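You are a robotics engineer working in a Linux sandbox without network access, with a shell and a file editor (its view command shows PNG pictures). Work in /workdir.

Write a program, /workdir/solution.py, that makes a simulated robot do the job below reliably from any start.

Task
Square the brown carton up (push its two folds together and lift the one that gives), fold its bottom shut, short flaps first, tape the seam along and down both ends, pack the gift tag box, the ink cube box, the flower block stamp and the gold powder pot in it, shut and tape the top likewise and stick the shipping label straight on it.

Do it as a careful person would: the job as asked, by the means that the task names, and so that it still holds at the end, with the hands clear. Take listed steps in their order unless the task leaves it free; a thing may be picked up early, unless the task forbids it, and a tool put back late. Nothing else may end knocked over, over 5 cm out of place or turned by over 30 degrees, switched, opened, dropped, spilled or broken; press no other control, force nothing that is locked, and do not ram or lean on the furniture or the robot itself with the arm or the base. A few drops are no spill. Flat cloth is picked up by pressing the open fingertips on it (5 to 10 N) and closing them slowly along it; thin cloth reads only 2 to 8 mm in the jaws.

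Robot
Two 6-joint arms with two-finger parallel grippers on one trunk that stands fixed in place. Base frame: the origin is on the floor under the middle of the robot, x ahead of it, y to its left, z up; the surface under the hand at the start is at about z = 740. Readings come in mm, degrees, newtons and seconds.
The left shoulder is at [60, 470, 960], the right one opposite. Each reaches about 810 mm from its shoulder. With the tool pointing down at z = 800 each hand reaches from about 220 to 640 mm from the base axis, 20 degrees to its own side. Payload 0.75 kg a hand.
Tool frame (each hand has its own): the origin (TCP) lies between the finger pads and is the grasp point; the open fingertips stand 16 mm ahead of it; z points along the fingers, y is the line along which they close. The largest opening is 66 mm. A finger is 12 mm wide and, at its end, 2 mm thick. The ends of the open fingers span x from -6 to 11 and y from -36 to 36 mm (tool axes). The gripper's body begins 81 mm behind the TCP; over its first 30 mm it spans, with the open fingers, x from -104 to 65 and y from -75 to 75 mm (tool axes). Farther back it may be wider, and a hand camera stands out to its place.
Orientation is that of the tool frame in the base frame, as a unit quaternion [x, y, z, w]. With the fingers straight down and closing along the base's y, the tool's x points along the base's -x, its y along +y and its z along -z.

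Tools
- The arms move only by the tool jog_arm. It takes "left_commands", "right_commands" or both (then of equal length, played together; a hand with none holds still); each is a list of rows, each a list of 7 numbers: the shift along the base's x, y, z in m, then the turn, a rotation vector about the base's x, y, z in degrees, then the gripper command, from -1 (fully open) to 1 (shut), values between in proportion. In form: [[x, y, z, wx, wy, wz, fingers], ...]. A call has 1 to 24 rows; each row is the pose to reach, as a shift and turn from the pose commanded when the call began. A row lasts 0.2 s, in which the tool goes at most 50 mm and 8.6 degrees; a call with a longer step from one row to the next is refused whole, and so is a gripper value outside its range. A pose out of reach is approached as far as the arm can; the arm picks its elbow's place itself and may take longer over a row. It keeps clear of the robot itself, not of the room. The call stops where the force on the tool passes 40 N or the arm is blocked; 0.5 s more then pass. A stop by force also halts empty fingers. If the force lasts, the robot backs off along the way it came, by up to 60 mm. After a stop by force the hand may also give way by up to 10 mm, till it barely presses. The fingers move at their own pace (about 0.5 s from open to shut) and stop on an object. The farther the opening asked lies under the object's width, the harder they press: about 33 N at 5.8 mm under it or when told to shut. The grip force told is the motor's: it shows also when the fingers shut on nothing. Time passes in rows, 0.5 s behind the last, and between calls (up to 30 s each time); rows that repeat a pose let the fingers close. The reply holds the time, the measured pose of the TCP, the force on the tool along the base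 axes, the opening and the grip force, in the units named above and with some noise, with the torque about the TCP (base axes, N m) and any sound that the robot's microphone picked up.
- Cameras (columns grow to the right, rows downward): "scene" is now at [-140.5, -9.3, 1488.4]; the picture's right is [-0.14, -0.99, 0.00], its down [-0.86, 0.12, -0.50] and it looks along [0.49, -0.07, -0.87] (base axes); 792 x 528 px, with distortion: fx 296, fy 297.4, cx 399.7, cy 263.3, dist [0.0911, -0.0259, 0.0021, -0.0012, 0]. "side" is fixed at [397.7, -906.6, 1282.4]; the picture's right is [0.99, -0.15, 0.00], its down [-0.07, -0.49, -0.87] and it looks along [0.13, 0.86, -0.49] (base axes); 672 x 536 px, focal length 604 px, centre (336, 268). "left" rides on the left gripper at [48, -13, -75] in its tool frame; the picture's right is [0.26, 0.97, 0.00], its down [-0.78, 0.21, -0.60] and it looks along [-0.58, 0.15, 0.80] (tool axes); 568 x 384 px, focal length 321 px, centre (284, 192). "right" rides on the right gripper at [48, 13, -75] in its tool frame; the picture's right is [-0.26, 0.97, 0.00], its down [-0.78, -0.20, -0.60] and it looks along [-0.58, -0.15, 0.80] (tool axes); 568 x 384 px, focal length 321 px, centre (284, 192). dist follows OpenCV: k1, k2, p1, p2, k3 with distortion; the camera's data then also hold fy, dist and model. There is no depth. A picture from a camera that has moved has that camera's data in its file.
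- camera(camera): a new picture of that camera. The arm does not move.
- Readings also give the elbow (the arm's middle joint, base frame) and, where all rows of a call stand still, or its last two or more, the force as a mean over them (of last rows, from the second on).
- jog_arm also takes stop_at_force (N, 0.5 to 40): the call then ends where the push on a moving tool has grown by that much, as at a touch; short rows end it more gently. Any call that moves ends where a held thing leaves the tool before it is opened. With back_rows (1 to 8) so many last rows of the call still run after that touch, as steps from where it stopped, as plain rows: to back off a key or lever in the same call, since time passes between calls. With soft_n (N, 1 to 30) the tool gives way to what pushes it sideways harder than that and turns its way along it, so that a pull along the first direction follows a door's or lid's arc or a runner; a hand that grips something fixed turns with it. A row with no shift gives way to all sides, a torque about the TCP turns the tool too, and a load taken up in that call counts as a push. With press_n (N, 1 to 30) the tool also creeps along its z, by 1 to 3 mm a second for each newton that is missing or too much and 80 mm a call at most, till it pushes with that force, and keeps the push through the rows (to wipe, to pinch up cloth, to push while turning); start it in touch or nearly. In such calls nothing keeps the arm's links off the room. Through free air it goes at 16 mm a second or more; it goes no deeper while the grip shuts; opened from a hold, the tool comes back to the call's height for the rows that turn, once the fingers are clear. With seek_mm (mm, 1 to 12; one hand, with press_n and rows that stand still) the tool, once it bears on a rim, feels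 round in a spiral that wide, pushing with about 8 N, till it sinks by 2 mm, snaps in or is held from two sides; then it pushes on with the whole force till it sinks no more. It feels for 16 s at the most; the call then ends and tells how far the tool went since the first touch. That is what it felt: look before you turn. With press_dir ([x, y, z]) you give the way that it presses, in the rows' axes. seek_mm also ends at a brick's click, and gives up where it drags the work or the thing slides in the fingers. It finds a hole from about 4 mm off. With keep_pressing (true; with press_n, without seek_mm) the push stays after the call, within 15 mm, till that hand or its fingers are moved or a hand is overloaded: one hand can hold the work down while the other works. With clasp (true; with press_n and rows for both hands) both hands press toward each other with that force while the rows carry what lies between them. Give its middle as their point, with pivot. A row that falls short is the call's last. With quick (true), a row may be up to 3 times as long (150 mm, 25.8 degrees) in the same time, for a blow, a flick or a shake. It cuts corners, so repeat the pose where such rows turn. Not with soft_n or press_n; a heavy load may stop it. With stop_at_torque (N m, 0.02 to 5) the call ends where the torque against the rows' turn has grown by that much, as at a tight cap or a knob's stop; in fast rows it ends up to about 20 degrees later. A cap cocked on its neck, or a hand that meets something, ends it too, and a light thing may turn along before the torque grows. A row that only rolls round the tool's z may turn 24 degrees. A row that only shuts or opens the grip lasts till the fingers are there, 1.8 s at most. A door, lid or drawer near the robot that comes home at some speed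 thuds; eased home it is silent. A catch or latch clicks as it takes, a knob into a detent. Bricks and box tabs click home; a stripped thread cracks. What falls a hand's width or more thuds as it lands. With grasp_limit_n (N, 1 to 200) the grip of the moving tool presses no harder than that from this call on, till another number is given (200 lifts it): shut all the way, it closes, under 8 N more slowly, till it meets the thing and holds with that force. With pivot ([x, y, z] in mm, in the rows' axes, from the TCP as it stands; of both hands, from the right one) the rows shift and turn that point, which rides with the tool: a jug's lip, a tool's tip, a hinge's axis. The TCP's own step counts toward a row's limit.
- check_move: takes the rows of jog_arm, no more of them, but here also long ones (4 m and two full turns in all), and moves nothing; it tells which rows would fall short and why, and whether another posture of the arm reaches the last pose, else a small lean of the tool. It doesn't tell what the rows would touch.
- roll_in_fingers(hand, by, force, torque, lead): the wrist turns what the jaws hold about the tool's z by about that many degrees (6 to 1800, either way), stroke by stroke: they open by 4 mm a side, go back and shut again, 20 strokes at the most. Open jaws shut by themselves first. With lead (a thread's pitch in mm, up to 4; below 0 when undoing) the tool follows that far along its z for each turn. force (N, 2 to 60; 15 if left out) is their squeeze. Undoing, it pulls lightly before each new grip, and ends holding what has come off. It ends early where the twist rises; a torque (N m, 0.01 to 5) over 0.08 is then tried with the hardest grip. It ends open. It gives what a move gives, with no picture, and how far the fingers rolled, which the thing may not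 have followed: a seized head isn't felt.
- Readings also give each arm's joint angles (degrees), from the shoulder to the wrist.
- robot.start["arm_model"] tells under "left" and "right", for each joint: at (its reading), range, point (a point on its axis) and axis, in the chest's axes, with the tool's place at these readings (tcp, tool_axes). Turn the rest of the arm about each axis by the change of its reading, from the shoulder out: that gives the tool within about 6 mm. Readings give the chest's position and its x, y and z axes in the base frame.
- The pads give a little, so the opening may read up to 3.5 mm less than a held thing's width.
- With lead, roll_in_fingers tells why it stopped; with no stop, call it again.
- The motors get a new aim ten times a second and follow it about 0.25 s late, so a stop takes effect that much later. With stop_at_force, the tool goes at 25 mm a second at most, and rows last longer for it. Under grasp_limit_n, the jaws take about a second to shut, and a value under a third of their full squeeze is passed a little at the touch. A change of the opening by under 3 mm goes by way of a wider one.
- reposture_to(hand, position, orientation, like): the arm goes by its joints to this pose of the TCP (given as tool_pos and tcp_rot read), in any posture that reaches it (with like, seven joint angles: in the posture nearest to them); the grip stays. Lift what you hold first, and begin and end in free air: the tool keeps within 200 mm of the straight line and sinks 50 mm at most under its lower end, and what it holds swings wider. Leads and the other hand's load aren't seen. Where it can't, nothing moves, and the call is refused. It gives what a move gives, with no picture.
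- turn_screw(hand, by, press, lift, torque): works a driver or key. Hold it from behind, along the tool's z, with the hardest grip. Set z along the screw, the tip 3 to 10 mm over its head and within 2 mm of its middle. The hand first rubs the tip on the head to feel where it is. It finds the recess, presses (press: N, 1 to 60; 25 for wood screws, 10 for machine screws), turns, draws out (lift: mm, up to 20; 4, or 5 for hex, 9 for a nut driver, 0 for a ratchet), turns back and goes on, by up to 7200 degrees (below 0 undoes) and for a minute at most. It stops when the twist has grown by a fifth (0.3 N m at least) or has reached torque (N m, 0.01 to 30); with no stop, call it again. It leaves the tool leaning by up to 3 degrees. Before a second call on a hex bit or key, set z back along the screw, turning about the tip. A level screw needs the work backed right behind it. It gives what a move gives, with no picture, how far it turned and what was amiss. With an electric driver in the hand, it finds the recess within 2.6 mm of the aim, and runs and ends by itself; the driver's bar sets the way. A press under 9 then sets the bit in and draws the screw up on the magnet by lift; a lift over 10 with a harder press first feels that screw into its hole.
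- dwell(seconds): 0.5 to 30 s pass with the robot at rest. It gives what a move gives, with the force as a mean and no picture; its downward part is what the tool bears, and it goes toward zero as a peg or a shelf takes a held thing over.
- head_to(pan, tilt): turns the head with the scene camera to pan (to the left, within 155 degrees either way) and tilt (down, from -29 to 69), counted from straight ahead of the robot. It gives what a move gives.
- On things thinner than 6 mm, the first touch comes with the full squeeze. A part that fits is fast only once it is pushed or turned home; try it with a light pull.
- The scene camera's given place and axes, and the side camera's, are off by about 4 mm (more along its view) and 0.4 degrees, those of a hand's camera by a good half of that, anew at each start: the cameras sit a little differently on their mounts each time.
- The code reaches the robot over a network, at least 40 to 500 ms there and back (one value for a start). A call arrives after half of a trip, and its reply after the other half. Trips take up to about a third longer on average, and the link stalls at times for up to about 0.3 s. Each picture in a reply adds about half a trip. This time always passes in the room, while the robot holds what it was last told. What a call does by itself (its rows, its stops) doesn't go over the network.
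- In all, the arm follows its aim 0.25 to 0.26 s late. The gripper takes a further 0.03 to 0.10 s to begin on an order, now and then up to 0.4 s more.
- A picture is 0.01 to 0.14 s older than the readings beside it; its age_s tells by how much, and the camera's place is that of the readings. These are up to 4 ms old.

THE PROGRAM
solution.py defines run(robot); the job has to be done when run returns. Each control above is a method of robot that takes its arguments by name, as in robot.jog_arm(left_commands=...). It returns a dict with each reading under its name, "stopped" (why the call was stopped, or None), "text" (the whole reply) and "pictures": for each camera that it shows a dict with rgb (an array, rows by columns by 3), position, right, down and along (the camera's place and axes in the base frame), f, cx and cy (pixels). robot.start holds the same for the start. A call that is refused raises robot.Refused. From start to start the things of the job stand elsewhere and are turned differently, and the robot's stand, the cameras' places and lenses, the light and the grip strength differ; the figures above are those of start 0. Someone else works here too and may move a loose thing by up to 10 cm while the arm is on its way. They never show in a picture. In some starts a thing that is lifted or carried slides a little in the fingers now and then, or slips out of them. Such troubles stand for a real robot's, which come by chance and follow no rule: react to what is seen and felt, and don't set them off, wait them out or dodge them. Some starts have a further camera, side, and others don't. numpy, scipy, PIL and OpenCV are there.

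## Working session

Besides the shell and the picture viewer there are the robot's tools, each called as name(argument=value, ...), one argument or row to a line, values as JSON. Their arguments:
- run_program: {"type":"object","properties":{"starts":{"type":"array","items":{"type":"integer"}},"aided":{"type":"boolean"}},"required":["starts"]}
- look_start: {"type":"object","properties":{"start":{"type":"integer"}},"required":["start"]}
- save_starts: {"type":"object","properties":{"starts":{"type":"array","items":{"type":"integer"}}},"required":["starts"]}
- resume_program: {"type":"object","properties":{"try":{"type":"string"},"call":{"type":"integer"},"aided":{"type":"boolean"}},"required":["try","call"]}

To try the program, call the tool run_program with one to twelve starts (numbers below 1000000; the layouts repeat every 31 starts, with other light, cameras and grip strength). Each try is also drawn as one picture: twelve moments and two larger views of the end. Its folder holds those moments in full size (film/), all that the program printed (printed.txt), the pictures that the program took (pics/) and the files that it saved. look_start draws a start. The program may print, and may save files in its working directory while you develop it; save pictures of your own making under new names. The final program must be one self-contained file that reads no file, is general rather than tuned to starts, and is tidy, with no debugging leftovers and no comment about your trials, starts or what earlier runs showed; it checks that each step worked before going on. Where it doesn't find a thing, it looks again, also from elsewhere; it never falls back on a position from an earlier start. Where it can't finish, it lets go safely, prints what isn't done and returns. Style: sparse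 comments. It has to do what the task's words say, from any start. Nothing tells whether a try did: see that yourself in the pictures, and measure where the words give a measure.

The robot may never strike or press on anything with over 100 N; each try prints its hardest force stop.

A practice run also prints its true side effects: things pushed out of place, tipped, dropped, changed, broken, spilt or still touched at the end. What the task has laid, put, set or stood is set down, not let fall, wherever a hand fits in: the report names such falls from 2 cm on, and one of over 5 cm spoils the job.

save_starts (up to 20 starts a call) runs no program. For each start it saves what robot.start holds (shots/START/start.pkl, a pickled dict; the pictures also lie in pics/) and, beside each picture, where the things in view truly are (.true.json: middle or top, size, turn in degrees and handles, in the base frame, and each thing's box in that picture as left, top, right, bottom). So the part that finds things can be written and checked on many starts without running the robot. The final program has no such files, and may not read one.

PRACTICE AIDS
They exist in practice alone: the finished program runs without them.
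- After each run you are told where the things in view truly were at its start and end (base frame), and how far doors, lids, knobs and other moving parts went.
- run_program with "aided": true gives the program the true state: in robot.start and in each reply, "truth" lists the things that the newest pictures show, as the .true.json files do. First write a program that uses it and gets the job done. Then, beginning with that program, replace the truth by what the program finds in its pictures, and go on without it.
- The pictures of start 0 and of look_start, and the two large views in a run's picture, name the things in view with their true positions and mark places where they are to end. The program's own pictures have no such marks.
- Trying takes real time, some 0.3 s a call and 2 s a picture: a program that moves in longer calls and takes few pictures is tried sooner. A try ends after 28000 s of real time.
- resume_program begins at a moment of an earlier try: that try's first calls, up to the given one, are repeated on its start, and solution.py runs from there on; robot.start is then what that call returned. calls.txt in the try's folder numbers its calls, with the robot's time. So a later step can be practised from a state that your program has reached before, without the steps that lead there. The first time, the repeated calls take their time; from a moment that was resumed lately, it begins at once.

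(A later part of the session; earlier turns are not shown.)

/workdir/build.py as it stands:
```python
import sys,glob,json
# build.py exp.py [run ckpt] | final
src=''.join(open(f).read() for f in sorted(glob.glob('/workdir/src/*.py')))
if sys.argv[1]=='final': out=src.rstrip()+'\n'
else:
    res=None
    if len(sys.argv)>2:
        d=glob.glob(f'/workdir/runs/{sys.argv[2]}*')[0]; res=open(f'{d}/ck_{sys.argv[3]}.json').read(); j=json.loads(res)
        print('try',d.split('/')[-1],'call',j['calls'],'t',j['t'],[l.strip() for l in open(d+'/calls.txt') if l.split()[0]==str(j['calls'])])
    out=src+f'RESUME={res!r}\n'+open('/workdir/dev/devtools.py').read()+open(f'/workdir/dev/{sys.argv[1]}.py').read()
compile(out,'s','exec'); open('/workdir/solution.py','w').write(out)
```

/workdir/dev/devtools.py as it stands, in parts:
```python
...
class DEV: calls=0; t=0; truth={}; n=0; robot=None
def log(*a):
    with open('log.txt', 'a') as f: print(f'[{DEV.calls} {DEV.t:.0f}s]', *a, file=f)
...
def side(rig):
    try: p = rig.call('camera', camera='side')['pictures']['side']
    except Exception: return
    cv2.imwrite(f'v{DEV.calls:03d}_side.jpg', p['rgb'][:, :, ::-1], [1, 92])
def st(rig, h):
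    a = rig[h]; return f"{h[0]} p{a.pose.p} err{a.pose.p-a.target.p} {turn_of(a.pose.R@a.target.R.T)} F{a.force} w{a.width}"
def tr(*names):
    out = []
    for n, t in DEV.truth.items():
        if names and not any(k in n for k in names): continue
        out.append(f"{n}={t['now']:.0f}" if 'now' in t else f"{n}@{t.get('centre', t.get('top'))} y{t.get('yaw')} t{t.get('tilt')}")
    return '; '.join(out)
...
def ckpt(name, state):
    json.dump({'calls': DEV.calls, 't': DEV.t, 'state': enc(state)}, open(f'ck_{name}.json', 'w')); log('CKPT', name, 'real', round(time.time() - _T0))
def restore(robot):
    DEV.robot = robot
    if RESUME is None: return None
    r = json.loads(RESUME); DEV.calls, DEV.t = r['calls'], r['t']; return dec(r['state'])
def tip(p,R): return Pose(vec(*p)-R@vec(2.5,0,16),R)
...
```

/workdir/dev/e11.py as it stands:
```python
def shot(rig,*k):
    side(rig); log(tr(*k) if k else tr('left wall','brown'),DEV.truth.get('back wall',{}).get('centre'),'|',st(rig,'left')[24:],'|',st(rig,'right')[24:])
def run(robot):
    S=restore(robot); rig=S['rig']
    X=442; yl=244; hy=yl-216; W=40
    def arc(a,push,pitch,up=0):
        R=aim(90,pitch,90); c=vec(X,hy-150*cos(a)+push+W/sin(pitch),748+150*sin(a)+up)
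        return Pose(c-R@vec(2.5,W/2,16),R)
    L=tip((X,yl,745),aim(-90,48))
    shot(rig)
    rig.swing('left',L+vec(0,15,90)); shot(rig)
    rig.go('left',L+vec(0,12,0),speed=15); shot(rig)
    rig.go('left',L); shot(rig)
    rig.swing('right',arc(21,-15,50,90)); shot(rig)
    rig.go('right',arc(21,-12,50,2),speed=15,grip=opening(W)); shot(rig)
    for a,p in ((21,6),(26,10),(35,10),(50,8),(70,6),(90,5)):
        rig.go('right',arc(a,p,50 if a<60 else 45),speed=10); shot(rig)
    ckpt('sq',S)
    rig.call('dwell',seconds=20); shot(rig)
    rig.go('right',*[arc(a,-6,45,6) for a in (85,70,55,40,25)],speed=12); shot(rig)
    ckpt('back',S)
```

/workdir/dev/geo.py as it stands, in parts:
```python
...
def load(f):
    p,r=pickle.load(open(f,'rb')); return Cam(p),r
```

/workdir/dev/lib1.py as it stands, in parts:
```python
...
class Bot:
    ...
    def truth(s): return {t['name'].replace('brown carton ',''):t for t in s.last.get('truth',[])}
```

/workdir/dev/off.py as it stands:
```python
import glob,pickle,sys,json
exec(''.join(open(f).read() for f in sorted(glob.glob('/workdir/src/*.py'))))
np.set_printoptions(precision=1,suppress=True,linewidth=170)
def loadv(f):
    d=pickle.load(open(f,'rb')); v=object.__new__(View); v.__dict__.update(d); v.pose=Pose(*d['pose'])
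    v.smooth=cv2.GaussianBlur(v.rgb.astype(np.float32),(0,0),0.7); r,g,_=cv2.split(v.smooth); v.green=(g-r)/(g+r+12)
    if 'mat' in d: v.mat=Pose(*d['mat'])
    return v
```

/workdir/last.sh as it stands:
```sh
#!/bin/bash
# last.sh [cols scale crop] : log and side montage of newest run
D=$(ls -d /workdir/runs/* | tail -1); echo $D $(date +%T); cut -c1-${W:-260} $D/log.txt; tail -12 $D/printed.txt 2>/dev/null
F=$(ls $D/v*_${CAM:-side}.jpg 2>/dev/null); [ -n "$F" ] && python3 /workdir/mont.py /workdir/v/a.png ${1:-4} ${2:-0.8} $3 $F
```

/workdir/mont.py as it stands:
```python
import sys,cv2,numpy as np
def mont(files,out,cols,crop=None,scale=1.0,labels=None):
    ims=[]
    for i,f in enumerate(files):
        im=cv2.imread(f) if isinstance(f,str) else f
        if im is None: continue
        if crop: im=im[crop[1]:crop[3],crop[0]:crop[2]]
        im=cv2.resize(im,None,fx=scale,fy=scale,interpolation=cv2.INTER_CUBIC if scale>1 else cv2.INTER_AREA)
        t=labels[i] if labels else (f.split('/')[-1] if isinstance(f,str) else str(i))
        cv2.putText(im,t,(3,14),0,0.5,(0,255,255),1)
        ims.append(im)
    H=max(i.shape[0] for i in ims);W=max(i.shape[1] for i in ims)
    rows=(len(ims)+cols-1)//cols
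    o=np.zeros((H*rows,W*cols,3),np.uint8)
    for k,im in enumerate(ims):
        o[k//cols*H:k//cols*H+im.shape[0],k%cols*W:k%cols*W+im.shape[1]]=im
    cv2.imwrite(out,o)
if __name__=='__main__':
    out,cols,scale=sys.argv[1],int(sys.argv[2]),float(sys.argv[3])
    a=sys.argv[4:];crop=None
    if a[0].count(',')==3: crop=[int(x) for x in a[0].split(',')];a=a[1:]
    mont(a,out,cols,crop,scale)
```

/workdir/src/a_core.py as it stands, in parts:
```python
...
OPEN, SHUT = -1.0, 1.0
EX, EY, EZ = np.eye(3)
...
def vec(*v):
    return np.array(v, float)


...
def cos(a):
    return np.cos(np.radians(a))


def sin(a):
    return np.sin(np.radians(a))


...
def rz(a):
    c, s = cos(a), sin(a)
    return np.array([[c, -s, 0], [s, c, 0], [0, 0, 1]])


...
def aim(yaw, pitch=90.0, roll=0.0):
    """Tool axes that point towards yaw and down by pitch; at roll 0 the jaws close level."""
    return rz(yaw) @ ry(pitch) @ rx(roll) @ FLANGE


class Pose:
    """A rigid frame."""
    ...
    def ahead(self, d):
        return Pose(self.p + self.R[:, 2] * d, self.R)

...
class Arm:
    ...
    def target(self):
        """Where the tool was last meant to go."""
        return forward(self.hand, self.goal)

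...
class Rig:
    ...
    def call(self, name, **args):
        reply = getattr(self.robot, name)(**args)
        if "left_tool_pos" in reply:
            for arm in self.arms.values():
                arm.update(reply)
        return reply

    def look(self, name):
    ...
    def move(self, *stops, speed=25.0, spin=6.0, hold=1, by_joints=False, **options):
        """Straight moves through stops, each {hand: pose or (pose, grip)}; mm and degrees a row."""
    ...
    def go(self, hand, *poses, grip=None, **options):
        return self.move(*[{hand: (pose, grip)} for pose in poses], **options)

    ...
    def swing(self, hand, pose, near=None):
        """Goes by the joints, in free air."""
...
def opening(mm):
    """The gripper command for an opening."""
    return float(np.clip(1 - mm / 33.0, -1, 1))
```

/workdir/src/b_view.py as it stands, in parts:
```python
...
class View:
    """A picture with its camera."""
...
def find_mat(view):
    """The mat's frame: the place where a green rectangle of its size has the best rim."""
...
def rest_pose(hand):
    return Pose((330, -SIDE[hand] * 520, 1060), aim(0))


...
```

```bash
cd /workdir && W=300 ./last.sh 5 0.7 80,60,500,400
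```

```text
/workdir/runs/017_start22 17:30:08
[55 78s] brown carton@[442.0, 131.0, 742.0] y-89.0 t0 None | ] err[2.2 1.2 0.8] [0.2 0.  0.2] F[-5.7 -0.6 -4. ] w66.0 | ] err[ 1.  -0.4 -0.4] [-0.1  0.1  0. ] F[-6.8  1.  -6. ] w66.0
[57 80s] brown carton@[442.0, 131.0, 742.0] y-89.0 t0; left wall=21 [446.0, -8.0, 800.0] | rr[-1.5  0.6 -0.2] [-0.1  0.3 -0.2] F[2.1 0.6 2.5] w66.0 | ] err[ 1.6 -0.6  0.2] [-0.1  0.1 -0.1] F[-5.3  1.1 -3.3] w66.0
[59 83s] brown carton@[442.0, 131.0, 742.0] y-89.0 t0; left wall=21 [446.0, -8.0, 800.0] | rr[ 0.2 -0.   0.1] [-0.1 -0.1 -0.1] F[-6.3  2.2  4.5] w66.0 | ] err[ 1.9 -0.8  0.6] [-0.2  0.  -0.1] F[-4.7  0.9 -2.7] w66.0
[61 84s] brown carton@[442.0, 131.0, 742.0] y-89.0 t0; left wall=21 [446.0, -8.0, 800.0] | rr[2.6 3.8 0.1] [0.1 0.  0.6] F[-7.1  7.6  7.2] w66.0 | ] err[ 2.3 -1.   0.9] [-0.2  0.  -0.1] F[-4.3  1.1 -3.5] w66.0
[63 86s] brown carton@[442.0, 131.0, 742.0] y-89.0 t0; left wall=21 [446.0, -8.0, 800.0] | rr[1.8 0.7 0.2] [ 0.1 -0.   0.5] F[-4.9  2.4  5.8] w66.0 | ] err[-0.4 -0.6  0.6] [-0.4 -0.4  0.1] F[-7.9 -5.7  1.8] w66.0
[65 89s] brown carton@[443.0, 134.0, 746.0] y-89.0 t2; left wall=13 [446.0, -13.0, 778.0] | rr[2.2 0.3 0.1] [ 0.2 -0.   0.3] F[-4.5  2.8  4.3] w66.0 | rr[-2.1  0.7 -0. ] [0.1 0.1 0.1] F[-0.9 -2.   3.9] w40.0
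[67 90s] brown carton@[443.0, 138.0, 744.0] y-89.0 t1; left wall=11 [446.0, -10.0, 774.0] | rr[ 2.6 -0.3  0.3] [-0.1 -0.   0.5] F[-4.2  1.7  4.4] w66.0 | rr[-0.1 -0.2  0.4] [-0.1  0.2  0.2] F[-7.7 -6.5  2.9] w40.0
[69 92s] brown carton@[443.0, 137.0, 744.0] y-89.0 t1; left wall=11 [446.0, -10.0, 774.0] | rr[ 2.8 -0.4  0.3] [-0.1 -0.   0.5] F[-3.5  1.6  4.3] w66.0 | rr[0.4 0.5 0. ] [-0.3 -0.1  0.2] F[ 0.4 -0.1 -5.4] w40.0
[71 93s] brown carton@[443.0, 137.0, 744.0] y-89.0 t1; left wall=11 [446.0, -10.0, 774.0] | rr[ 3.  -0.5  0.3] [-0.1 -0.   0.5] F[-3.6  0.5  5.3] w66.0 | rr[0.5 1.  0.6] [-0.2  0.2  0.1] F[-0.7 -1.1 -5.5] w40.0
[73 95s] brown carton@[444.0, 137.0, 744.0] y-89.0 t1; left wall=11 [446.0, -10.0, 774.0] | rr[ 3.1 -0.7  0.3] [-0.1 -0.2  0.5] F[-2.2  1.3  3.9] w66.0 | rr[ 0.6 -0.6 -0.6] [-0.2 -0.1 -0.2] F[-1.6 -1.1 -5.6] w40.0
[75 97s] brown carton@[444.0, 137.0, 744.0] y-89.0 t1; left wall=11 [446.0, -11.0, 774.0] | rr[ 3.2 -0.9  0.1] [-0.1 -0.2  0.5] F[-2.7  1.4  3.9] w66.0 | rr[ 0.7 -0.7  0.8] [-0.1 -0.1 -0.3] F[-10.1  -8.7   0.5] w40.0
[77 100s] brown carton@[444.0, 137.0, 744.0] y-89.0 t1; left wall=11 [446.0, -11.0, 774.0] | rr[ 3.3 -1.   0.1] [-0.  -0.2  0.4] F[-1.6  1.   4.8] w66.0 | rr[ 0.2 -0.1  1.5] [0. 0. 0.] F[-11.2 -12.5   0.2] w40.0
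[77 100s] CKPT sq real 37
[79 120s] brown carton@[444.0, 136.0, 744.0] y-89.0 t1; left wall=11 [446.0, -11.0, 774.0] | rr[ 3.5 -1.7 -0. ] [-0.2 -0.2  0.4] F[0.1 0.2 4.9] w66.0 | rr[-0.1  1.3  0.5] [ 0.  -0.1  0.3] F[-3.6 -3.8  1. ] w40.0
[81 125s] brown carton@[444.0, 136.0, 744.0] y-89.0 t1; left wall=11 [446.0, -11.0, 774.0] | rr[ 3.6 -1.8 -0. ] [-0.2 -0.2  0.4] F[0. 0. 5.] w66.0 | rr[ 0.4 -0.2  0.7] [ 0.1 -0.   0.2] F[2.2 1.9 3.2] w40.0
[81 125s] CKPT back real 70
```

```bash
cd /workdir && python3 - <<'E'
s=open('dev/e11.py').read()
s=s[:s.index("    shot(rig)\n    rig.swing('left'")]+'''    rig.swing('left',L+vec(0,15,90)); rig.go('left',L+vec(0,12,0),L,speed=15)
    rig.swing('right',arc(21,-12,50,2).ahead(-120))
    rig.go('right',arc(21,-12,50,2),speed=15,grip=opening(W)); shot(rig)
    for a,p in ((21,6),(26,10),(35,10),(50,8),(70,6),(90,5)):
        rig.go('right',arc(a,p,50 if a<60 else 45),speed=10); shot(rig)
    ckpt('sq',S)
    rig.call('dwell',seconds=20); shot(rig)
    for a in (80,70,55,40,25):
        rig.go('right',arc(a,-6,45,6),speed=12); shot(rig)
    ckpt('back',S)
'''
open('dev/e11.py','w').write(s)
E
python3 build.py e11 009 free
```

```text
try 009_start22 call 54 t 77.7 ['54 78.0 s camera']
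```

resume_program(
  try="009_start22",
  call=54,
  aided=true,
)

```text
start 22: the program ran to its end; ended at 129 s after 29 calls; force stops 0; side effects: wc carton back is still touched; picture: runs/018_start22/film.png
truly, at the start (base frame, mm): brown carton middle [440.0, 125.0, 742.0], turned -90.0 degrees; gift tag box middle [387.0, 454.0, 763.0], turned 160.0 degrees; brown carton inside top [400.0, 125.0, 818.0], turned -90.0 degrees; ink cube box middle [411.0, 519.0, 761.0], turned 160.0 degrees; flower block stamp middle [362.0, 384.0, 761.0], turned 160.0 degrees; gold powder pot middle [337.0, 317.0, 768.0], turned 160.0 degrees; shipping label middle [464.0, -395.0, 815.0], turned -90.0 degrees; brown carton back bottom flap middle [356.0, -25.0, 751.0], turned to 0.0 degrees (shut 90.0, open 0.0); brown carton right bottom flap middle [360.0, -55.0, 744.0], turned to -0.0 degrees (shut 90.0, open 0.0); brown carton front bottom flap middle [356.0, 125.0, 742.0], turned to 0.0 degrees (shut 90.0, open 0.0); brown carton back wall middle [440.0, -25.0, 751.0], turned to 178.0 degrees (shut 90.0, open 0.0); brown carton left bottom flap middle [360.0, 155.0, 748.0], turned to 0.0 degrees (shut 90.0, open 0.0); brown carton right wall middle [440.0, -55.0, 744.0], turned to 2.0 degrees (shut 90.0, open 0.0); order board middle [374.0, 418.0, 744.0], turned 160.0 degrees; brown carton left wall middle [440.0, 155.0, 748.0], turned to 2.0 degrees (shut 90.0, open 0.0); brown carton back top flap middle [524.0, -25.0, 751.0], turned to 0.0 degrees (shut 90.0, open 0.0)
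truly, at the end (base frame, mm): brown carton middle [447.0, 141.0, 742.0], turned -90.0 degrees; gift tag box middle [387.0, 454.0, 763.0], turned 160.0 degrees; brown carton inside top [408.0, 141.0, 818.0], turned -90.0 degrees; ink cube box middle [411.0, 519.0, 761.0], turned 160.0 degrees; flower block stamp middle [362.0, 384.0, 761.0], turned 160.0 degrees; gold powder pot middle [337.0, 317.0, 768.0], turned 160.0 degrees; shipping label middle [464.0, -395.0, 815.0], turned -90.0 degrees; brown carton right wall middle [448.0, -29.0, 782.0], turned to 32.0 degrees (shut 90.0, open 0.0); brown carton left wall middle [447.0, 184.0, 785.0], turned to 32.0 degrees (shut 90.0, open 0.0); brown carton back wall middle [448.0, 14.0, 825.0], turned to 148.0 degrees (shut 90.0, open 0.0); brown carton right bottom flap middle [368.0, -29.0, 782.0], turned to 0.0 degrees (shut 90.0, open 0.0); brown carton right top flap middle [528.0, -28.0, 782.0], turned to 0.0 degrees (shut 90.0, open 0.0); brown carton left top flap middle [527.0, 184.0, 785.0], turned to 0.0 degrees (shut 90.0, open 0.0); brown carton left bottom flap middle [367.0, 183.0, 785.0], turned to 0.0 degrees (shut 90.0, open 0.0); brown carton back bottom flap middle [364.0, 14.0, 825.0], turned to 0.0 degrees (shut 90.0, open 0.0); brown carton back top flap middle [531.0, 14.0, 825.0], turned to 0.0 degrees (shut 90.0, open 0.0)
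truly, parts that move: brown carton back bottom flap turns from 90 (shut) to 0 (open) degrees: 0 at the start, 0 to 0 on the way, 0 at the end; brown carton right bottom flap turns from 90 (shut) to 0 (open) degrees: -0 at the start, -0 to -0 on the way, 0 at the end; brown carton front bottom flap turns from 90 (shut) to 0 (open) degrees: 0 at the start, 0 to 0.6 on the way, 0.6 at the end; brown carton back wall turns from 90 (shut) to 0 (open) degrees: 178 at the start, 83.6 to 178 on the way, 148 at the end; brown carton left bottom flap turns from 90 (shut) to 0 (open) degrees: 0 at the start, 0 to 0 on the way, 0 at the end; brown carton right wall turns from 90 (shut) to 0 (open) degrees: 2 at the start, 2 to 96.4 on the way, 32 at the end; brown carton left wall turns from 90 (shut) to 0 (open) degrees: 2 at the start, 2 to 96.4 on the way, 32 at the end; brown carton back top flap turns from 90 (shut) to 0 (open) degrees: 0 at the start, 0 to 0 on the way, 0 at the end
```

```bash
cd /workdir && W=300 ./last.sh 5 0.7 80,60,500,400
```

```text
/workdir/runs/018_start22 17:32:41
[59 87s] brown carton@[446.0, 143.0, 742.0] y-88.0 t0; left wall=13 [450.0, -3.0, 779.0] | rr[3.6 3.8 0.3] [-0.1 -0.1  0.8] F[-2.3  6.   4.7] w66.0 | ] err[ 4.4 -7.9 -3.1] [-0.6 -0.3 -0.4] F[ -8.7 -13.3   5.2] w40.8
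[61 89s] brown carton@[451.0, 149.0, 742.0] y-88.0 t0; left wall=11 [457.0, 2.0, 774.0] | rr[7.  9.9 0.1] [-0.1 -0.   1.9] F[-1.6 13.2  6.6] w66.0 | rr[ 12.5 -19.6  -5.4] [-1.1 -0.2 -1.3] F[ -9.  -24.2   6.5] w41.6
[63 90s] brown carton@[453.0, 151.0, 742.0] y-87.0 t0; left wall=16 [459.0, 8.0, 788.0] | rr[ 8.4 12.4  0.1] [0.  0.  2.2] F[-3.  15.9  8.6] w66.0 | rr[ 16.2 -23.7  -4.5] [-1.3 -0.3 -1.6] F[ -2.6 -22.4  -0.6] w42.0
[65 92s] brown carton@[455.0, 153.0, 742.0] y-87.0 t0; left wall=30 [462.0, 23.0, 821.0] | rr[ 9.9 14.8 -0.1] [ 0.2 -0.   2.6] F[-3.3 18.2  9.8] w65.8 | rr[ 19.7 -21.5   7.9] [-0.6 -1.1 -1.6] F[ -0.1 -21.7   5.3] w41.4
[67 94s] brown carton@[456.0, 152.0, 742.0] y-87.0 t0; left wall=53 [461.0, 62.0, 865.0] | rr[10.3 15.2 -0. ] [0.1 0.  2.9] F[-4.2 18.2 11.3] w65.6 | rr[ 19.  -10.1  24.7] [ 1.2 -2.1 -1.5] F[  1.3 -11.5   7.4] w40.0
[69 96s] brown carton@[456.0, 150.0, 742.0] y-87.0 t0; left wall=78 [457.0, 120.0, 893.0] | rr[10.3 15.2 -0.1] [ 0.2 -0.2  2.7] F[-3.  16.2 10.8] w65.6 | rr[15.5 -3.6 29.2] [ 2.5 -1.7 -1.7] F[ 1.6 -7.  15.1] w39.0
[71 99s] brown carton@[458.0, 143.0, 742.0] y-87.0 t0; left wall=96 [457.0, 158.0, 895.0] | rr[10.1  9.7  2.1] [-0.6 -0.1  2.7] F[-1.5 13.2  8.3] w66.0 | rr[ 16.4 -14.9  -0.6] [-1.2 -0.8 -0.9] F[ -4.8 -19.4   3.6] w43.6
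[71 99s] CKPT sq real 36
[73 120s] brown carton@[458.0, 143.0, 742.0] y-87.0 t0; left wall=96 [457.0, 160.0, 894.0] | rr[10.6 10.   2.5] [-0.5 -0.2  2.5] F[-0.6 13.   7.9] w66.0 | rr[ 16.5 -13.8  -1.9] [-0.9 -0.7 -0.9] F[  0.1 -13.2   5.2] w43.6
[74 121s]   text: stopped in row 4 (right hand): the held thing left the tool; the commanded pose is now the measured one
[75 121s] brown carton@[450.0, 137.0, 746.0] y-89.0 t2; left wall=93 [450.0, 152.0, 899.0] | rr[7.6 4.3 2.9] [-0.6 -0.3  1.5] F[0.5 0.9 0.1] w66.0 | rr[-0.2 -0.2 -0. ] [-0.1  0.  -0.1] F[-11.  -11.8   0.9] w39.6
[77 123s] brown carton@[448.0, 139.0, 745.0] y-90.0 t2; left wall=77 [448.0, 110.0, 896.0] | rr[7.8 4.8 2.8] [-0.6 -0.3  1.7] F[ 0.1 -0.6  0.3] w66.0 | rr[1.1 4.  7.6] [ 0.8 -1.1  0.4] F[11.   9.7 -2.6] w39.6
[79 125s] brown carton@[447.0, 140.0, 742.0] y-90.0 t0; left wall=62 [447.0, 69.0, 878.0] | rr[7.7 4.8 2.8] [-0.6 -0.3  1.7] F[1.1 0.3 0.3] w66.0 | rr[-0.1  4.1  6.5] [ 1.  -0.8  0.5] F[10.9  8.4 -3.8] w39.6
[81 127s] brown carton@[447.0, 140.0, 742.0] y-90.0 t0; left wall=46 [447.0, 36.0, 854.0] | rr[7.6 4.8 2.7] [-0.6 -0.3  1.7] F[ 0.9 -0.4 -0.2] w66.0 | rr[-0.9  5.2  8.7] [ 1.  -0.9  0.5] F[2.8 2.8 1.5] w39.6
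[83 129s] brown carton@[447.0, 141.0, 742.0] y-90.0 t0; left wall=32 [448.0, 14.0, 825.0] | rr[7.6 4.8 2.7] [-0.6 -0.2  1.9] F[ 0.5 -0.5 -1.3] w66.0 | rr[-0.2  6.   9.8] [ 1.1 -1.1  0.7] F[2.6 2.1 3.7] w39.6
[83 129s] CKPT back real 88
```

```bash
cd /workdir && cat > dev/e12.py <<'E'
def shot(rig,*k):
    side(rig); log(tr('left wall','brown','back bottom'),DEV.truth.get('back wall',{}).get('centre'),'|',st(rig,'left')[24:],'|',st(rig,'right')[24:])
def run(robot):
    S=restore(robot); rig=S['rig']
    rig.move({'right':rig['right'].target.ahead(-100)+vec(0,-10,0),'left':rig['left'].target+vec(0,40,100)},speed=20)
    rig.swing('right',rest_pose('right')); shot(rig)
    rig.swing('left',rest_pose('left')); rig.look('scene'); log(tr('wall'))
    h=vec(*DEV.truth['back bottom flap']['pivot']); h[1]=40
    rig.swing('right',tip(h+vec(-120,-20,60),aim(50,25)))
    R=aim(50,25)
    at=lambda a,r: tip(h+vec(-r*cos(a),0,r*sin(a)),R)
    rig.go('right',at(-15,100),at(-15,62),grip=SHUT,speed=15); shot(rig)
    for top in (40,85,130):
        rig.go('right',*[at(a,62) for a in np.arange(-5,top+1,15)],speed=15); shot(rig)
        rig.go('right',*[at(a,62) for a in np.arange(top,-16,-15)],at(-15,62),speed=15); shot(rig)
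    rig.call('dwell',seconds=20); shot(rig)
E
python3 build.py e12 018 back
```

```text
try 018_start22 call 83 t 128.6 ['83 128.8 s camera']
```

resume_program(
  try="018_start22",
  call=83,
  aided=true,
)

```text
start 22: the program crashed; ended at 136 s after 5 calls; force stops 0; side effects: none; picture: runs/019_start22/film.png
truly, at the start (base frame, mm): brown carton middle [440.0, 125.0, 742.0], turned -90.0 degrees; gift tag box middle [387.0, 454.0, 763.0], turned 160.0 degrees; brown carton inside top [400.0, 125.0, 818.0], turned -90.0 degrees; ink cube box middle [411.0, 519.0, 761.0], turned 160.0 degrees; flower block stamp middle [362.0, 384.0, 761.0], turned 160.0 degrees; gold powder pot middle [337.0, 317.0, 768.0], turned 160.0 degrees; shipping label middle [464.0, -395.0, 815.0], turned -90.0 degrees; brown carton back bottom flap middle [356.0, -25.0, 751.0], turned to 0.0 degrees (shut 90.0, open 0.0); brown carton right bottom flap middle [360.0, -55.0, 744.0], turned to -0.0 degrees (shut 90.0, open 0.0); brown carton front bottom flap middle [356.0, 125.0, 742.0], turned to 0.0 degrees (shut 90.0, open 0.0); brown carton back wall middle [440.0, -25.0, 751.0], turned to 178.0 degrees (shut 90.0, open 0.0); brown carton left bottom flap middle [360.0, 155.0, 748.0], turned to 0.0 degrees (shut 90.0, open 0.0); brown carton right wall middle [440.0, -55.0, 744.0], turned to 2.0 degrees (shut 90.0, open 0.0); order board middle [374.0, 418.0, 744.0], turned 160.0 degrees; brown carton left wall middle [440.0, 155.0, 748.0], turned to 2.0 degrees (shut 90.0, open 0.0); brown carton back top flap middle [524.0, -25.0, 751.0], turned to 0.0 degrees (shut 90.0, open 0.0)
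truly, at the end (base frame, mm): brown carton middle [447.0, 141.0, 742.0], turned -90.0 degrees; gift tag box middle [387.0, 454.0, 763.0], turned 160.0 degrees; brown carton inside top [408.0, 141.0, 818.0], turned -90.0 degrees; ink cube box middle [411.0, 519.0, 761.0], turned 160.0 degrees; flower block stamp middle [362.0, 384.0, 761.0], turned 160.0 degrees; gold powder pot middle [337.0, 317.0, 768.0], turned 160.0 degrees; shipping label middle [464.0, -395.0, 815.0], turned -90.0 degrees; order board middle [374.0, 418.0, 744.0], turned 160.0 degrees; label feeder middle [490.0, -395.0, 777.0], turned -90.0 degrees; teal tape gun middle [450.0, -240.0, 769.0], turned 0.0 degrees; brown carton left bottom flap middle [367.0, 182.0, 783.0], turned to 0.0 degrees (shut 90.0, open 0.0); purple napkin middle [670.0, -535.0, 766.0], its own corners [[572.0, -467.0, 747.0], [628.0, -554.0, 793.0], [742.0, -592.0, 769.0], [725.0, -467.0, 754.0]], 29% lying open
truly, parts that move: brown carton back bottom flap turns from 90 (shut) to 0 (open) degrees: 0 at the start, 0 to 0 on the way, 0 at the end; brown carton right bottom flap turns from 90 (shut) to 0 (open) degrees: -0 at the start, -0 to -0 on the way, 0 at the end; brown carton front bottom flap turns from 90 (shut) to 0 (open) degrees: 0 at the start, 0 to 0.6 on the way, 0.6 at the end; brown carton back wall turns from 90 (shut) to 0 (open) degrees: 178 at the start, 83.6 to 178 on the way, 149.5 at the end; brown carton left bottom flap turns from 90 (shut) to 0 (open) degrees: 0 at the start, 0 to 0 on the way, 0 at the end; brown carton right wall turns from 90 (shut) to 0 (open) degrees: 2 at the start, 2 to 96.4 on the way, 30.5 at the end; brown carton left wall turns from 90 (shut) to 0 (open) degrees: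 2 at the start, 2 to 96.4 on the way, 30.5 at the end; brown carton back top flap turns from 90 (shut) to 0 (open) degrees: 0 at the start, 0 to 0 on the way, 0 at the end
Traceback (most recent call last):
  File "solution.py", line 744, in run
    h=vec(*DEV.truth['back bottom flap']['pivot']); h[1]=40
           ~~~~~~~~~^^^^^^^^^^^^^^^^^^^^
KeyError: 'back bottom flap'
```

```bash
cd /workdir && W=300 ./last.sh 5 0.7 80,60,500,400
```

```text
/workdir/runs/019_start22 17:35:32
[86 133s] brown carton@[447.0, 141.0, 742.0] y-90.0 t0; left wall=30; back bottom flap=0 [448.0, 12.0, 822.0] | rr[8.8 6.4 7.3] [-0.5 -0.8  1.4] F[-0.5 -0.9 -5.1] w66.0 | ] err[ 0.7  0.4 -0.4] [ 0.  -0.2 -0.1] F[ 8.  -1.2  2. ] w39.6
[88 135s] 
Traceback (most recent call last):
  File "solution.py", line 744, in run
    h=vec(*DEV.truth['back bottom flap']['pivot']); h[1]=40
           ~~~~~~~~~^^^^^^^^^^^^^^^^^^^^
KeyError: 'back bottom flap'
```

```bash
cd /workdir && python3 - <<'E'
s=open('dev/e12.py').read()
s=s.replace("; rig.look('scene'); log(tr('wall'))","").replace("h=vec(*DEV.truth['back bottom flap']['pivot']); h[1]=40","h=vec(402,40,822)")
open('dev/e12.py','w').write(s)
E
python3 build.py e12 018 back
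```

```text
try 018_start22 call 83 t 128.6 ['83 128.8 s camera']
```

resume_program(
  try="018_start22",
  call=83,
  aided=true,
)

```text
start 22: the program ran to its end; ended at 184 s after 21 calls; force stops 0; side effects: none; picture: runs/020_start22/film.png
truly, at the start (base frame, mm): brown carton middle [440.0, 125.0, 742.0], turned -90.0 degrees; gift tag box middle [387.0, 454.0, 763.0], turned 160.0 degrees; brown carton inside top [400.0, 125.0, 818.0], turned -90.0 degrees; ink cube box middle [411.0, 519.0, 761.0], turned 160.0 degrees; flower block stamp middle [362.0, 384.0, 761.0], turned 160.0 degrees; gold powder pot middle [337.0, 317.0, 768.0], turned 160.0 degrees; shipping label middle [464.0, -395.0, 815.0], turned -90.0 degrees; brown carton back bottom flap middle [356.0, -25.0, 751.0], turned to 0.0 degrees (shut 90.0, open 0.0); brown carton right bottom flap middle [360.0, -55.0, 744.0], turned to -0.0 degrees (shut 90.0, open 0.0); brown carton front bottom flap middle [356.0, 125.0, 742.0], turned to 0.0 degrees (shut 90.0, open 0.0); brown carton back wall middle [440.0, -25.0, 751.0], turned to 178.0 degrees (shut 90.0, open 0.0); brown carton left bottom flap middle [360.0, 155.0, 748.0], turned to 0.0 degrees (shut 90.0, open 0.0); brown carton right wall middle [440.0, -55.0, 744.0], turned to 2.0 degrees (shut 90.0, open 0.0); order board middle [374.0, 418.0, 744.0], turned 160.0 degrees; brown carton left wall middle [440.0, 155.0, 748.0], turned to 2.0 degrees (shut 90.0, open 0.0); brown carton back top flap middle [524.0, -25.0, 751.0], turned to 0.0 degrees (shut 90.0, open 0.0)
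truly, at the end (base frame, mm): brown carton middle [447.0, 141.0, 742.0], turned -90.0 degrees; gift tag box middle [387.0, 454.0, 763.0], turned 160.0 degrees; brown carton inside top [408.0, 141.0, 818.0], turned -90.0 degrees; ink cube box middle [411.0, 519.0, 761.0], turned 160.0 degrees; flower block stamp middle [362.0, 384.0, 761.0], turned 160.0 degrees; gold powder pot middle [337.0, 317.0, 768.0], turned 160.0 degrees; shipping label middle [464.0, -395.0, 815.0], turned -90.0 degrees; brown carton back bottom flap middle [364.0, 12.0, 822.0], turned to 0.0 degrees (shut 90.0, open 0.0); brown carton right bottom flap middle [368.0, -29.0, 780.0], turned to 0.0 degrees (shut 90.0, open 0.0); brown carton front bottom flap middle [364.0, 141.0, 742.0], turned to 0.6 degrees (shut 90.0, open 0.0); brown carton back wall middle [448.0, 12.0, 822.0], turned to 149.5 degrees (shut 90.0, open 0.0); brown carton right wall middle [448.0, -30.0, 780.0], turned to 30.5 degrees (shut 90.0, open 0.0); brown carton left bottom flap middle [367.0, 182.0, 783.0], turned to 0.0 degrees (shut 90.0, open 0.0); brown carton left wall middle [447.0, 182.0, 783.0], turned to 30.5 degrees (shut 90.0, open 0.0); brown carton back top flap middle [531.0, 12.0, 822.0], turned to 0.0 degrees (shut 90.0, open 0.0); brown carton right top flap middle [528.0, -29.0, 780.0], turned to 0.0 degrees (shut 90.0, open 0.0)
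truly, parts that move: brown carton back bottom flap turns from 90 (shut) to 0 (open) degrees: 0 at the start, 0 to 0 on the way, 0 at the end; brown carton right bottom flap turns from 90 (shut) to 0 (open) degrees: -0 at the start, -0 to -0 on the way, 0 at the end; brown carton front bottom flap turns from 90 (shut) to 0 (open) degrees: 0 at the start, 0 to 0.6 on the way, 0.6 at the end; brown carton back wall turns from 90 (shut) to 0 (open) degrees: 178 at the start, 148 to 178 on the way, 149.5 at the end; brown carton left bottom flap turns from 90 (shut) to 0 (open) degrees: 0 at the start, 0 to 0 on the way, 0 at the end; brown carton right wall turns from 90 (shut) to 0 (open) degrees: 2 at the start, 2 to 32 on the way, 30.5 at the end; brown carton left wall turns from 90 (shut) to 0 (open) degrees: 2 at the start, 2 to 32 on the way, 30.5 at the end; brown carton back top flap turns from 90 (shut) to 0 (open) degrees: 0 at the start, 0 to 0 on the way, 0 at the end
```

```bash
cd /workdir && W=300 ./last.sh 5 0.7 80,60,500,400
```

```text
/workdir/runs/020_start22 17:37:26
[86 133s] brown carton@[447.0, 141.0, 742.0] y-90.0 t0; left wall=30; back bottom flap=0 [448.0, 12.0, 822.0] | rr[9.  5.9 7.4] [-0.5 -0.9  1.6] F[-0.1 -1.1 -5. ] w66.0 | ] err[ 1.1  0.6 -1.1] [ 0.1 -0.2  0.1] F[ 8.1 -1.2  1.9] w39.6
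[89 141s]   text: right hand out of reach, approached as far as the arm can: row 7 (row 7: the arm would meet the robot's body; short by 10.0 mm and 0.0 degrees)
[90 141s] brown carton@[447.0, 141.0, 742.0] y-90.0 t0; back bottom flap=0; left wall=30 [448.0, 12.0, 822.0] | ] err[0.8 0.9 3.1] [ 0.3 -0.3  0.2] F[ 2.4  1.4 -2.9] w66.0 | rr[-40.2  -1.2   0.6] [ 0.1 -0.2 -0.1] F[-2.6 -7.1  5.4] w0.0
[92 143s] brown carton@[447.0, 141.0, 742.0] y-90.0 t0; back bottom flap=0; left wall=30 [448.0, 12.0, 822.0] | ] err[0.8 0.9 3.6] [ 0.3 -0.3  0.2] F[ 2.5  0.7 -2. ] w66.0 | rr[-40.8  -8.4 -21.3] [-1.9  0.3 -0.4] F[-1.8 -2.3 -5.9] w0.0
[93 146s]   text: right hand out of reach, approached as far as the arm can: row 6 (row 6: the arm would meet the robot's body; short by 4.0 mm and 1.0 degrees)
[94 146s] brown carton@[447.0, 141.0, 742.0] y-90.0 t0; back bottom flap=0; left wall=30 [448.0, 12.0, 822.0] | ] err[0.9 0.7 4. ] [ 0.4 -0.4  0.2] F[ 2.3  0.7 -1.8] w66.0 | rr[-42.6  -7.5   2.2] [-1.9  0.6 -0. ] F[ 1.1 -2.   3.4] w0.0
[96 149s] brown carton@[447.0, 141.0, 742.0] y-90.0 t0; back bottom flap=0; left wall=30 [448.0, 12.0, 822.0] | ] err[0.7 0.7 4.4] [ 0.4 -0.4  0.2] F[ 2.   0.9 -0.4] w66.0 | rr[-46.1  -9.4  -2.1] [-2.2  0.7  0.1] F[-5.3 -7.7  3.6] w0.0
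[98 153s] brown carton@[447.0, 141.0, 742.0] y-90.0 t0; back bottom flap=0; left wall=30 [448.0, 12.0, 822.0] | ] err[0.6 0.8 4.8] [ 0.4 -0.6  0.2] F[ 2.3  1.3 -0.4] w66.0 | rr[-45.6  -9.   -0.8] [-2.6  1.   0.4] F[-3.3 -6.6  5.2] w0.0
[100 158s] brown carton@[447.0, 141.0, 742.0] y-90.0 t0; back bottom flap=0; left wall=30 [448.0, 12.0, 822.0] | ] err[0.6 0.9 5.3] [ 0.4 -0.6  0.3] F[ 2.   0.3 -1.1] w66.0 | rr[-46.9 -10.   -0.5] [-2.4  0.7 -0.1] F[-5.3 -7.6  3.1] w0.0
[102 163s] brown carton@[447.0, 141.0, 742.0] y-90.0 t0; back bottom flap=0; left wall=30 [448.0, 12.0, 822.0] | ] err[0.5 0.8 5.7] [ 0.4 -0.7  0.3] F[ 2.1 -0.1 -0.5] w66.0 | rr[-45.8 -10.   -1.1] [-2.3  0.7  0.2] F[-2.8 -6.1  4.8] w0.0
[104 184s] brown carton@[447.0, 141.0, 742.0] y-90.0 t0; back bottom flap=0; left wall=30 [448.0, 12.0, 822.0] | ] err[-0.1  1.   6.4] [ 0.5 -0.8  0.3] F[ 0.9 -0.1 -0.4] w66.0 | rr[-43.8  -8.   -0.8] [-1.9  0.5  0. ] F[-0.3 -1.6  3. ] w0.0
```

View /workdir/v/a.png

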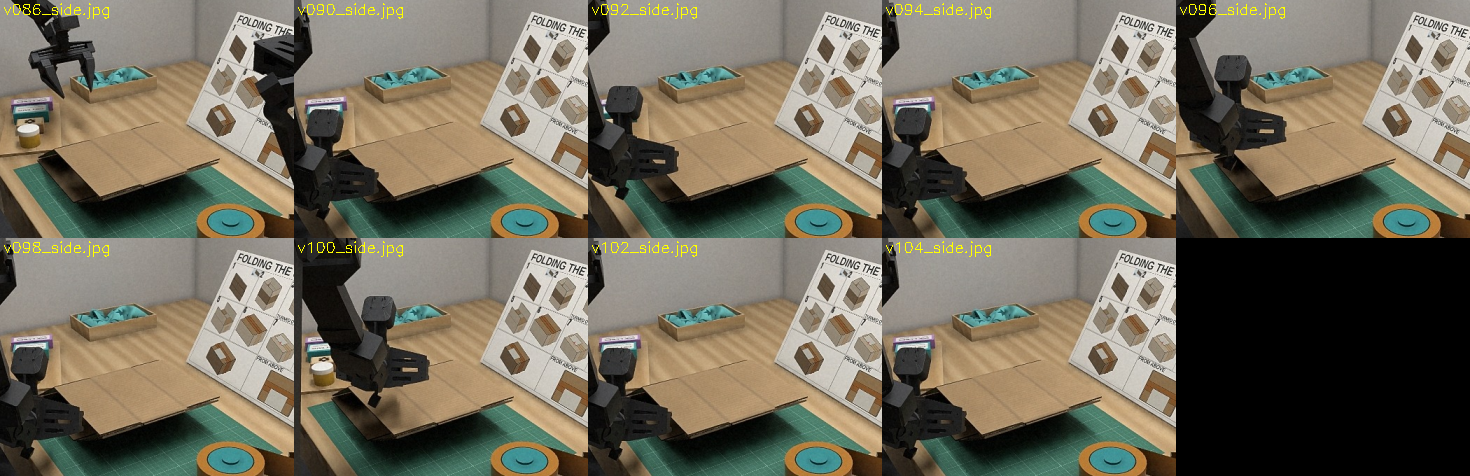

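```bash
cd /workdir && cat > dev/e12.py <<'E'
def shot(rig,*k):
    side(rig); log(tr('left wall','brown','left bottom','front bottom','back bottom'),'|',st(rig,'left')[24:],'|',st(rig,'right')[24:])
def run(robot):
    S=restore(robot); rig=S['rig']
    X=452; hy=33; W=40
    def arc(a,push,pitch,up=0):
        R=aim(90,pitch,90); c=vec(X,hy-150*cos(a)+push+W/sin(pitch),748+150*sin(a)+up)
        return Pose(c-R@vec(2.5,W/2,16),R)
    rig.go('right',arc(90,-6,45,-14),speed=5); shot(rig)
    L=rig['left'].target
    rig.go('left',L+vec(0,40,10),L+vec(0,80,110),speed=15); shot(rig)
    t=DEV.truth['left bottom flap']; h=vec(*t['pivot']); log(t); h[2]=825
    at=lambda a,r,yaw: tip(h+vec(-r*cos(a)-3*sin(a),-r*sin(a)+3*cos(a),0),aim(yaw,25))
    rig.go('left',at(-30,45,-70)+EZ*40,at(-30,45,-70),grip=SHUT,speed=20); shot(rig)
    rig.go('left',at(0,45,-70),at(20,45,-65),at(45,45,-55),speed=10); shot(rig)
    rig.go('left',at(70,45,-45),at(92,45,-40),speed=10); shot(rig); rig.look('scene')
    ckpt('in',S)
    rig.go('left',*[at(a,45,y) for a,y in ((70,-45),(45,-55),(20,-65),(-10,-70))],speed=10); shot(rig)
    rig.call('dwell',seconds=10); shot(rig)
    rig.go('left',*[at(a,45,y) for a,y in ((20,-65),(45,-55),(70,-45),(100,-40))],speed=10); shot(rig)
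    rig.go('right',arc(88,-10,45,5),arc(80,-10,45,10),arc(80,-10,45,10).ahead(-60),speed=5); shot(rig)
    ckpt('lock',S)
    rig.go('left',at(80,45,-45),speed=5); shot(rig)
    rig.go('left',at(50,45,-55),speed=5); shot(rig)
    rig.call('dwell',seconds=10); shot(rig)
E
python3 build.py e12 018 sq
```

```text
try 018_start22 call 71 t 98.7 ['71 98.8 s camera']
```

resume_program(
  try="018_start22",
  call=71,
  aided=true,
)

```text
start 22: the program crashed; ended at 108 s after 8 calls; force stops 0; side effects: wc carton right is still touched; wc carton back is still touched; wc carton left bottom is still touched; picture: runs/021_start22/film.png
truly, at the start (base frame, mm): brown carton middle [440.0, 125.0, 742.0], turned -90.0 degrees; gift tag box middle [387.0, 454.0, 763.0], turned 160.0 degrees; brown carton inside top [400.0, 125.0, 818.0], turned -90.0 degrees; ink cube box middle [411.0, 519.0, 761.0], turned 160.0 degrees; flower block stamp middle [362.0, 384.0, 761.0], turned 160.0 degrees; gold powder pot middle [337.0, 317.0, 768.0], turned 160.0 degrees; shipping label middle [464.0, -395.0, 815.0], turned -90.0 degrees; brown carton back bottom flap middle [356.0, -25.0, 751.0], turned to 0.0 degrees (shut 90.0, open 0.0); brown carton right bottom flap middle [360.0, -55.0, 744.0], turned to -0.0 degrees (shut 90.0, open 0.0); brown carton front bottom flap middle [356.0, 125.0, 742.0], turned to 0.0 degrees (shut 90.0, open 0.0); brown carton back wall middle [440.0, -25.0, 751.0], turned to 178.0 degrees (shut 90.0, open 0.0); brown carton left bottom flap middle [360.0, 155.0, 748.0], turned to 0.0 degrees (shut 90.0, open 0.0); brown carton right wall middle [440.0, -55.0, 744.0], turned to 2.0 degrees (shut 90.0, open 0.0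); order board middle [374.0, 418.0, 744.0], turned 160.0 degrees; brown carton left wall middle [440.0, 155.0, 748.0], turned to 2.0 degrees (shut 90.0, open 0.0); brown carton back top flap middle [524.0, -25.0, 751.0], turned to 0.0 degrees (shut 90.0, open 0.0)
truly, at the end (base frame, mm): brown carton middle [468.0, 136.0, 742.0], turned -85.0 degrees; gift tag box middle [387.0, 454.0, 763.0], turned 160.0 degrees; ink cube box middle [411.0, 519.0, 761.0], turned 160.0 degrees; flower block stamp middle [362.0, 384.0, 761.0], turned 160.0 degrees; gold powder pot middle [337.0, 317.0, 768.0], turned 160.0 degrees; shipping label middle [464.0, -395.0, 815.0], turned -90.0 degrees; brown carton left bottom flap middle [384.0, 230.0, 821.0], turned to 31.4 degrees (shut 90.0, open 0.0); brown carton right wall middle [476.0, 44.0, 818.0], turned to 100.6 degrees (shut 90.0, open 0.0); brown carton left wall middle [456.0, 256.0, 817.0], turned to 100.7 degrees (shut 90.0, open 0.0); brown carton right bottom flap middle [397.0, 36.0, 817.0], turned to 0.0 degrees (shut 90.0, open 0.0); brown carton back bottom flap middle [382.0, 156.0, 895.0], turned to -4.0 degrees (shut 90.0, open 0.0); brown carton back wall middle [465.0, 164.0, 893.0], turned to 79.4 degrees (shut 90.0, open 0.0); brown carton right top flap middle [556.0, 51.0, 818.0], turned to 0.0 degrees (shut 90.0, open 0.0); brown carton back top flap middle [549.0, 172.0, 893.0], turned to 0.0 degrees (shut 90.0, open 0.0); brown carton front bottom flap middle [384.0, 128.0, 742.0], turned to 0.6 degrees (shut 90.0, open 0.0); brown carton left top flap middle [536.0, 264.0, 817.0], turned to 0.0 degrees (shut 90.0, open 0.0)
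truly, parts that move: brown carton back bottom flap turns from 90 (shut) to 0 (open) degrees: 0 at the start, -4 to 0 on the way, -4 at the end; brown carton right bottom flap turns from 90 (shut) to 0 (open) degrees: -0 at the start, -0 to -0 on the way, 0 at the end; brown carton front bottom flap turns from 90 (shut) to 0 (open) degrees: 0 at the start, 0 to 0.6 on the way, 0.6 at the end; brown carton back wall turns from 90 (shut) to 0 (open) degrees: 178 at the start, 78.8 to 178 on the way, 79.4 at the end; brown carton left bottom flap turns from 90 (shut) to 0 (open) degrees: 0 at the start, 0 to 31.4 on the way, 31.4 at the end; brown carton right wall turns from 90 (shut) to 0 (open) degrees: 2 at the start, 2 to 101.2 on the way, 100.6 at the end; brown carton left wall turns from 90 (shut) to 0 (open) degrees: 2 at the start, 2 to 101.2 on the way, 100.7 at the end; brown carton back top flap turns from 90 (shut) to 0 (open) degrees: 0 at the start, 0 to 0 on the way, 0 at the end
Traceback (most recent call last):
  File "solution.py", line 752, in run
    rig.go('left',at(70,45,-45),at(92,45,-40),speed=10); shot(rig); rig.look('scene')
    ~~~~~~^^^^^^^^^^^^^^^^^^^^^^^^^^^^^^^^^^^^^^^^^^^^^
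  File "solution.py", line 359, in go
    return self.move(*[{hand: (pose, grip)} for pose in poses], **options)
           ~~~~~~~~~^^^^^^^^^^^^^^^^^^^^^^^^^^^^^^^^^^^^^^^^^^^^^^^^^^^^^^
  File "solution.py", line 314, in move
    qs[h].append(self.solve(h, start.towards(end, t), qs[h][-1]))
                 ~~~~~~~~~~^^^^^^^^^^^^^^^^^^^^^^^^^^^^^^^^^^^^^
  File "solution.py", line 322, in solve
    raise Failed(f"the {hand} arm does not reach {np.round(pose.p)}")
<run_path>.Failed: the left arm does not reach [375. 236. 834.]
```

```bash
cd /workdir && W=330 ./last.sh 5 0.7 80,60,500,400
```

```text
/workdir/runs/021_start22 17:41:22
[73 101s] brown carton@[460.0, 142.0, 742.0] y-86.0 t0; left wall=97; left bottom flap=0; back bottom flap=0 | rr[10.3 10.   2.5] [-0.7 -0.   2.6] F[-1.6 13.8  9.1] w66.0 | rr[10.2 -8.8 11.8] [ 0.1 -1.  -0.5] F[-12.4 -23.8  11.7] w42.6
[74 102s]   text: stopped in row 4 (right hand): the held thing left the tool; the commanded pose is now the measured one
[75 102s] brown carton@[460.0, 143.0, 742.0] y-86.0 t0; left wall=101; left bottom flap=0; back bottom flap=0 | rr[-0.4  0.3  0.1] [-0.   0.1 -0. ] F[-6.1  1.1  4. ] w66.0 | rr[ 6.1 -0.2 11. ] [ 1.1 -1.  -0.3] F[7.9 8.2 2.2] w40.2
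[75 102s] {'name': 'brown carton left bottom flap', 'centre': [372.0, 259.0, 817.0], 'handles': [[342.0, 261.0, 840.0]], 'moves': 'turns', 'axis': [-0.01, 0.19, 0.98], 'pivot': [410.0, 261.0, 817.0], 'now': 0.0, 'shut_open': [90.0, 0.0]}
[77 105s] brown carton@[460.0, 143.0, 742.0] y-86.0 t0; left bottom flap=0; left wall=101; back bottom flap=0 | rr[ 6.2 -2.5  3.5] [-0.1 -0.7  0.8] F[-5.3  0.8  4.9] w0.0 | rr[ 6.2 -0.5 11. ] [ 1.2 -0.9 -0.4] F[6.6 6.2 1.6] w40.0
[79 108s] brown carton@[468.0, 136.0, 742.0] y-85.0 t0; left bottom flap=31; left wall=101; back bottom flap=-4; front bottom flap=1 | rr[5.6 2.1 4.6] [ 0.4 -0.2  1.5] F[-1.1  7.5 -4.2] w0.0 | rr[15.5 -8.2 10.9] [ 0.9 -1.2 -1.4] F[ 1.  -5.7  3.1] w40.4
  File "solution.py", line 752, in run
    rig.go('left',at(70,45,-45),at(92,45,-40),speed=10); shot(rig); rig.look('scene')
    ~~~~~~^^^^^^^^^^^^^^^^^^^^^^^^^^^^^^^^^^^^^^^^^^^^^
  File "solution.py", line 359, in go
    return self.move(*[{hand: (pose, grip)} for pose in poses], **options)
           ~~~~~~~~~^^^^^^^^^^^^^^^^^^^^^^^^^^^^^^^^^^^^^^^^^^^^^^^^^^^^^^
  File "solution.py", line 314, in move
    qs[h].append(self.solve(h, start.towards(end, t), qs[h][-1]))
                 ~~~~~~~~~~^^^^^^^^^^^^^^^^^^^^^^^^^^^^^^^^^^^^^
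  File "solution.py", line 322, in solve
    raise Failed(f"the {hand} arm does not reach {np.round(pose.p)}")
<run_path>.Failed: the left arm does not reach [375. 236. 834.]
```

```bash
cd /workdir && python3 - <<'E'
exec(open('dev/off.py').read())
import os
for s in range(31):
    T={}
    for f in glob.glob(f'shots/{s}/pics/*.true.json'):
        for t in json.load(open(f))['things']: T[t['name']]=t
    st=pickle.load(open(f'shots/{s}/start.pkl','rb'))
    m=find_mat(View(st['pictures']['scene']))
    c=T['brown carton']; mid=vec(*c['centre'])+rz(c['yaw'])@vec(75,0,0)
    g=lambda n:(T[n]['centre'][:2],T[n]['yaw']) if n in T else None
    print(s,'side' if 'side' in st['pictures'] else '    ','mat',None if m is None else m.p[:2].astype(int),'carton',mid[:2].astype(int),int(c['yaw']),'board',g('order board'),'lab',g('shipping label'),'gun',g('teal tape gun'))
E
```

```text
0 side mat [500 -36] carton [503 -13] -95 board ([435.0, 346.0], -30.0) lab ([464.0, -466.0], -106.0) gun None
1 side mat [496 -28] carton [493   0] -84 board ([412.0, 348.0], 177.0) lab ([450.0, -440.0], -112.0) gun None
2 side mat [556 -28] carton [475 -11] -102 board None lab ([565.0, -439.0], -99.0) gun NoneTraceback (most recent call last):
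  File "<stdin>", line 9, in <module>
KeyError: 'brown carton'
```

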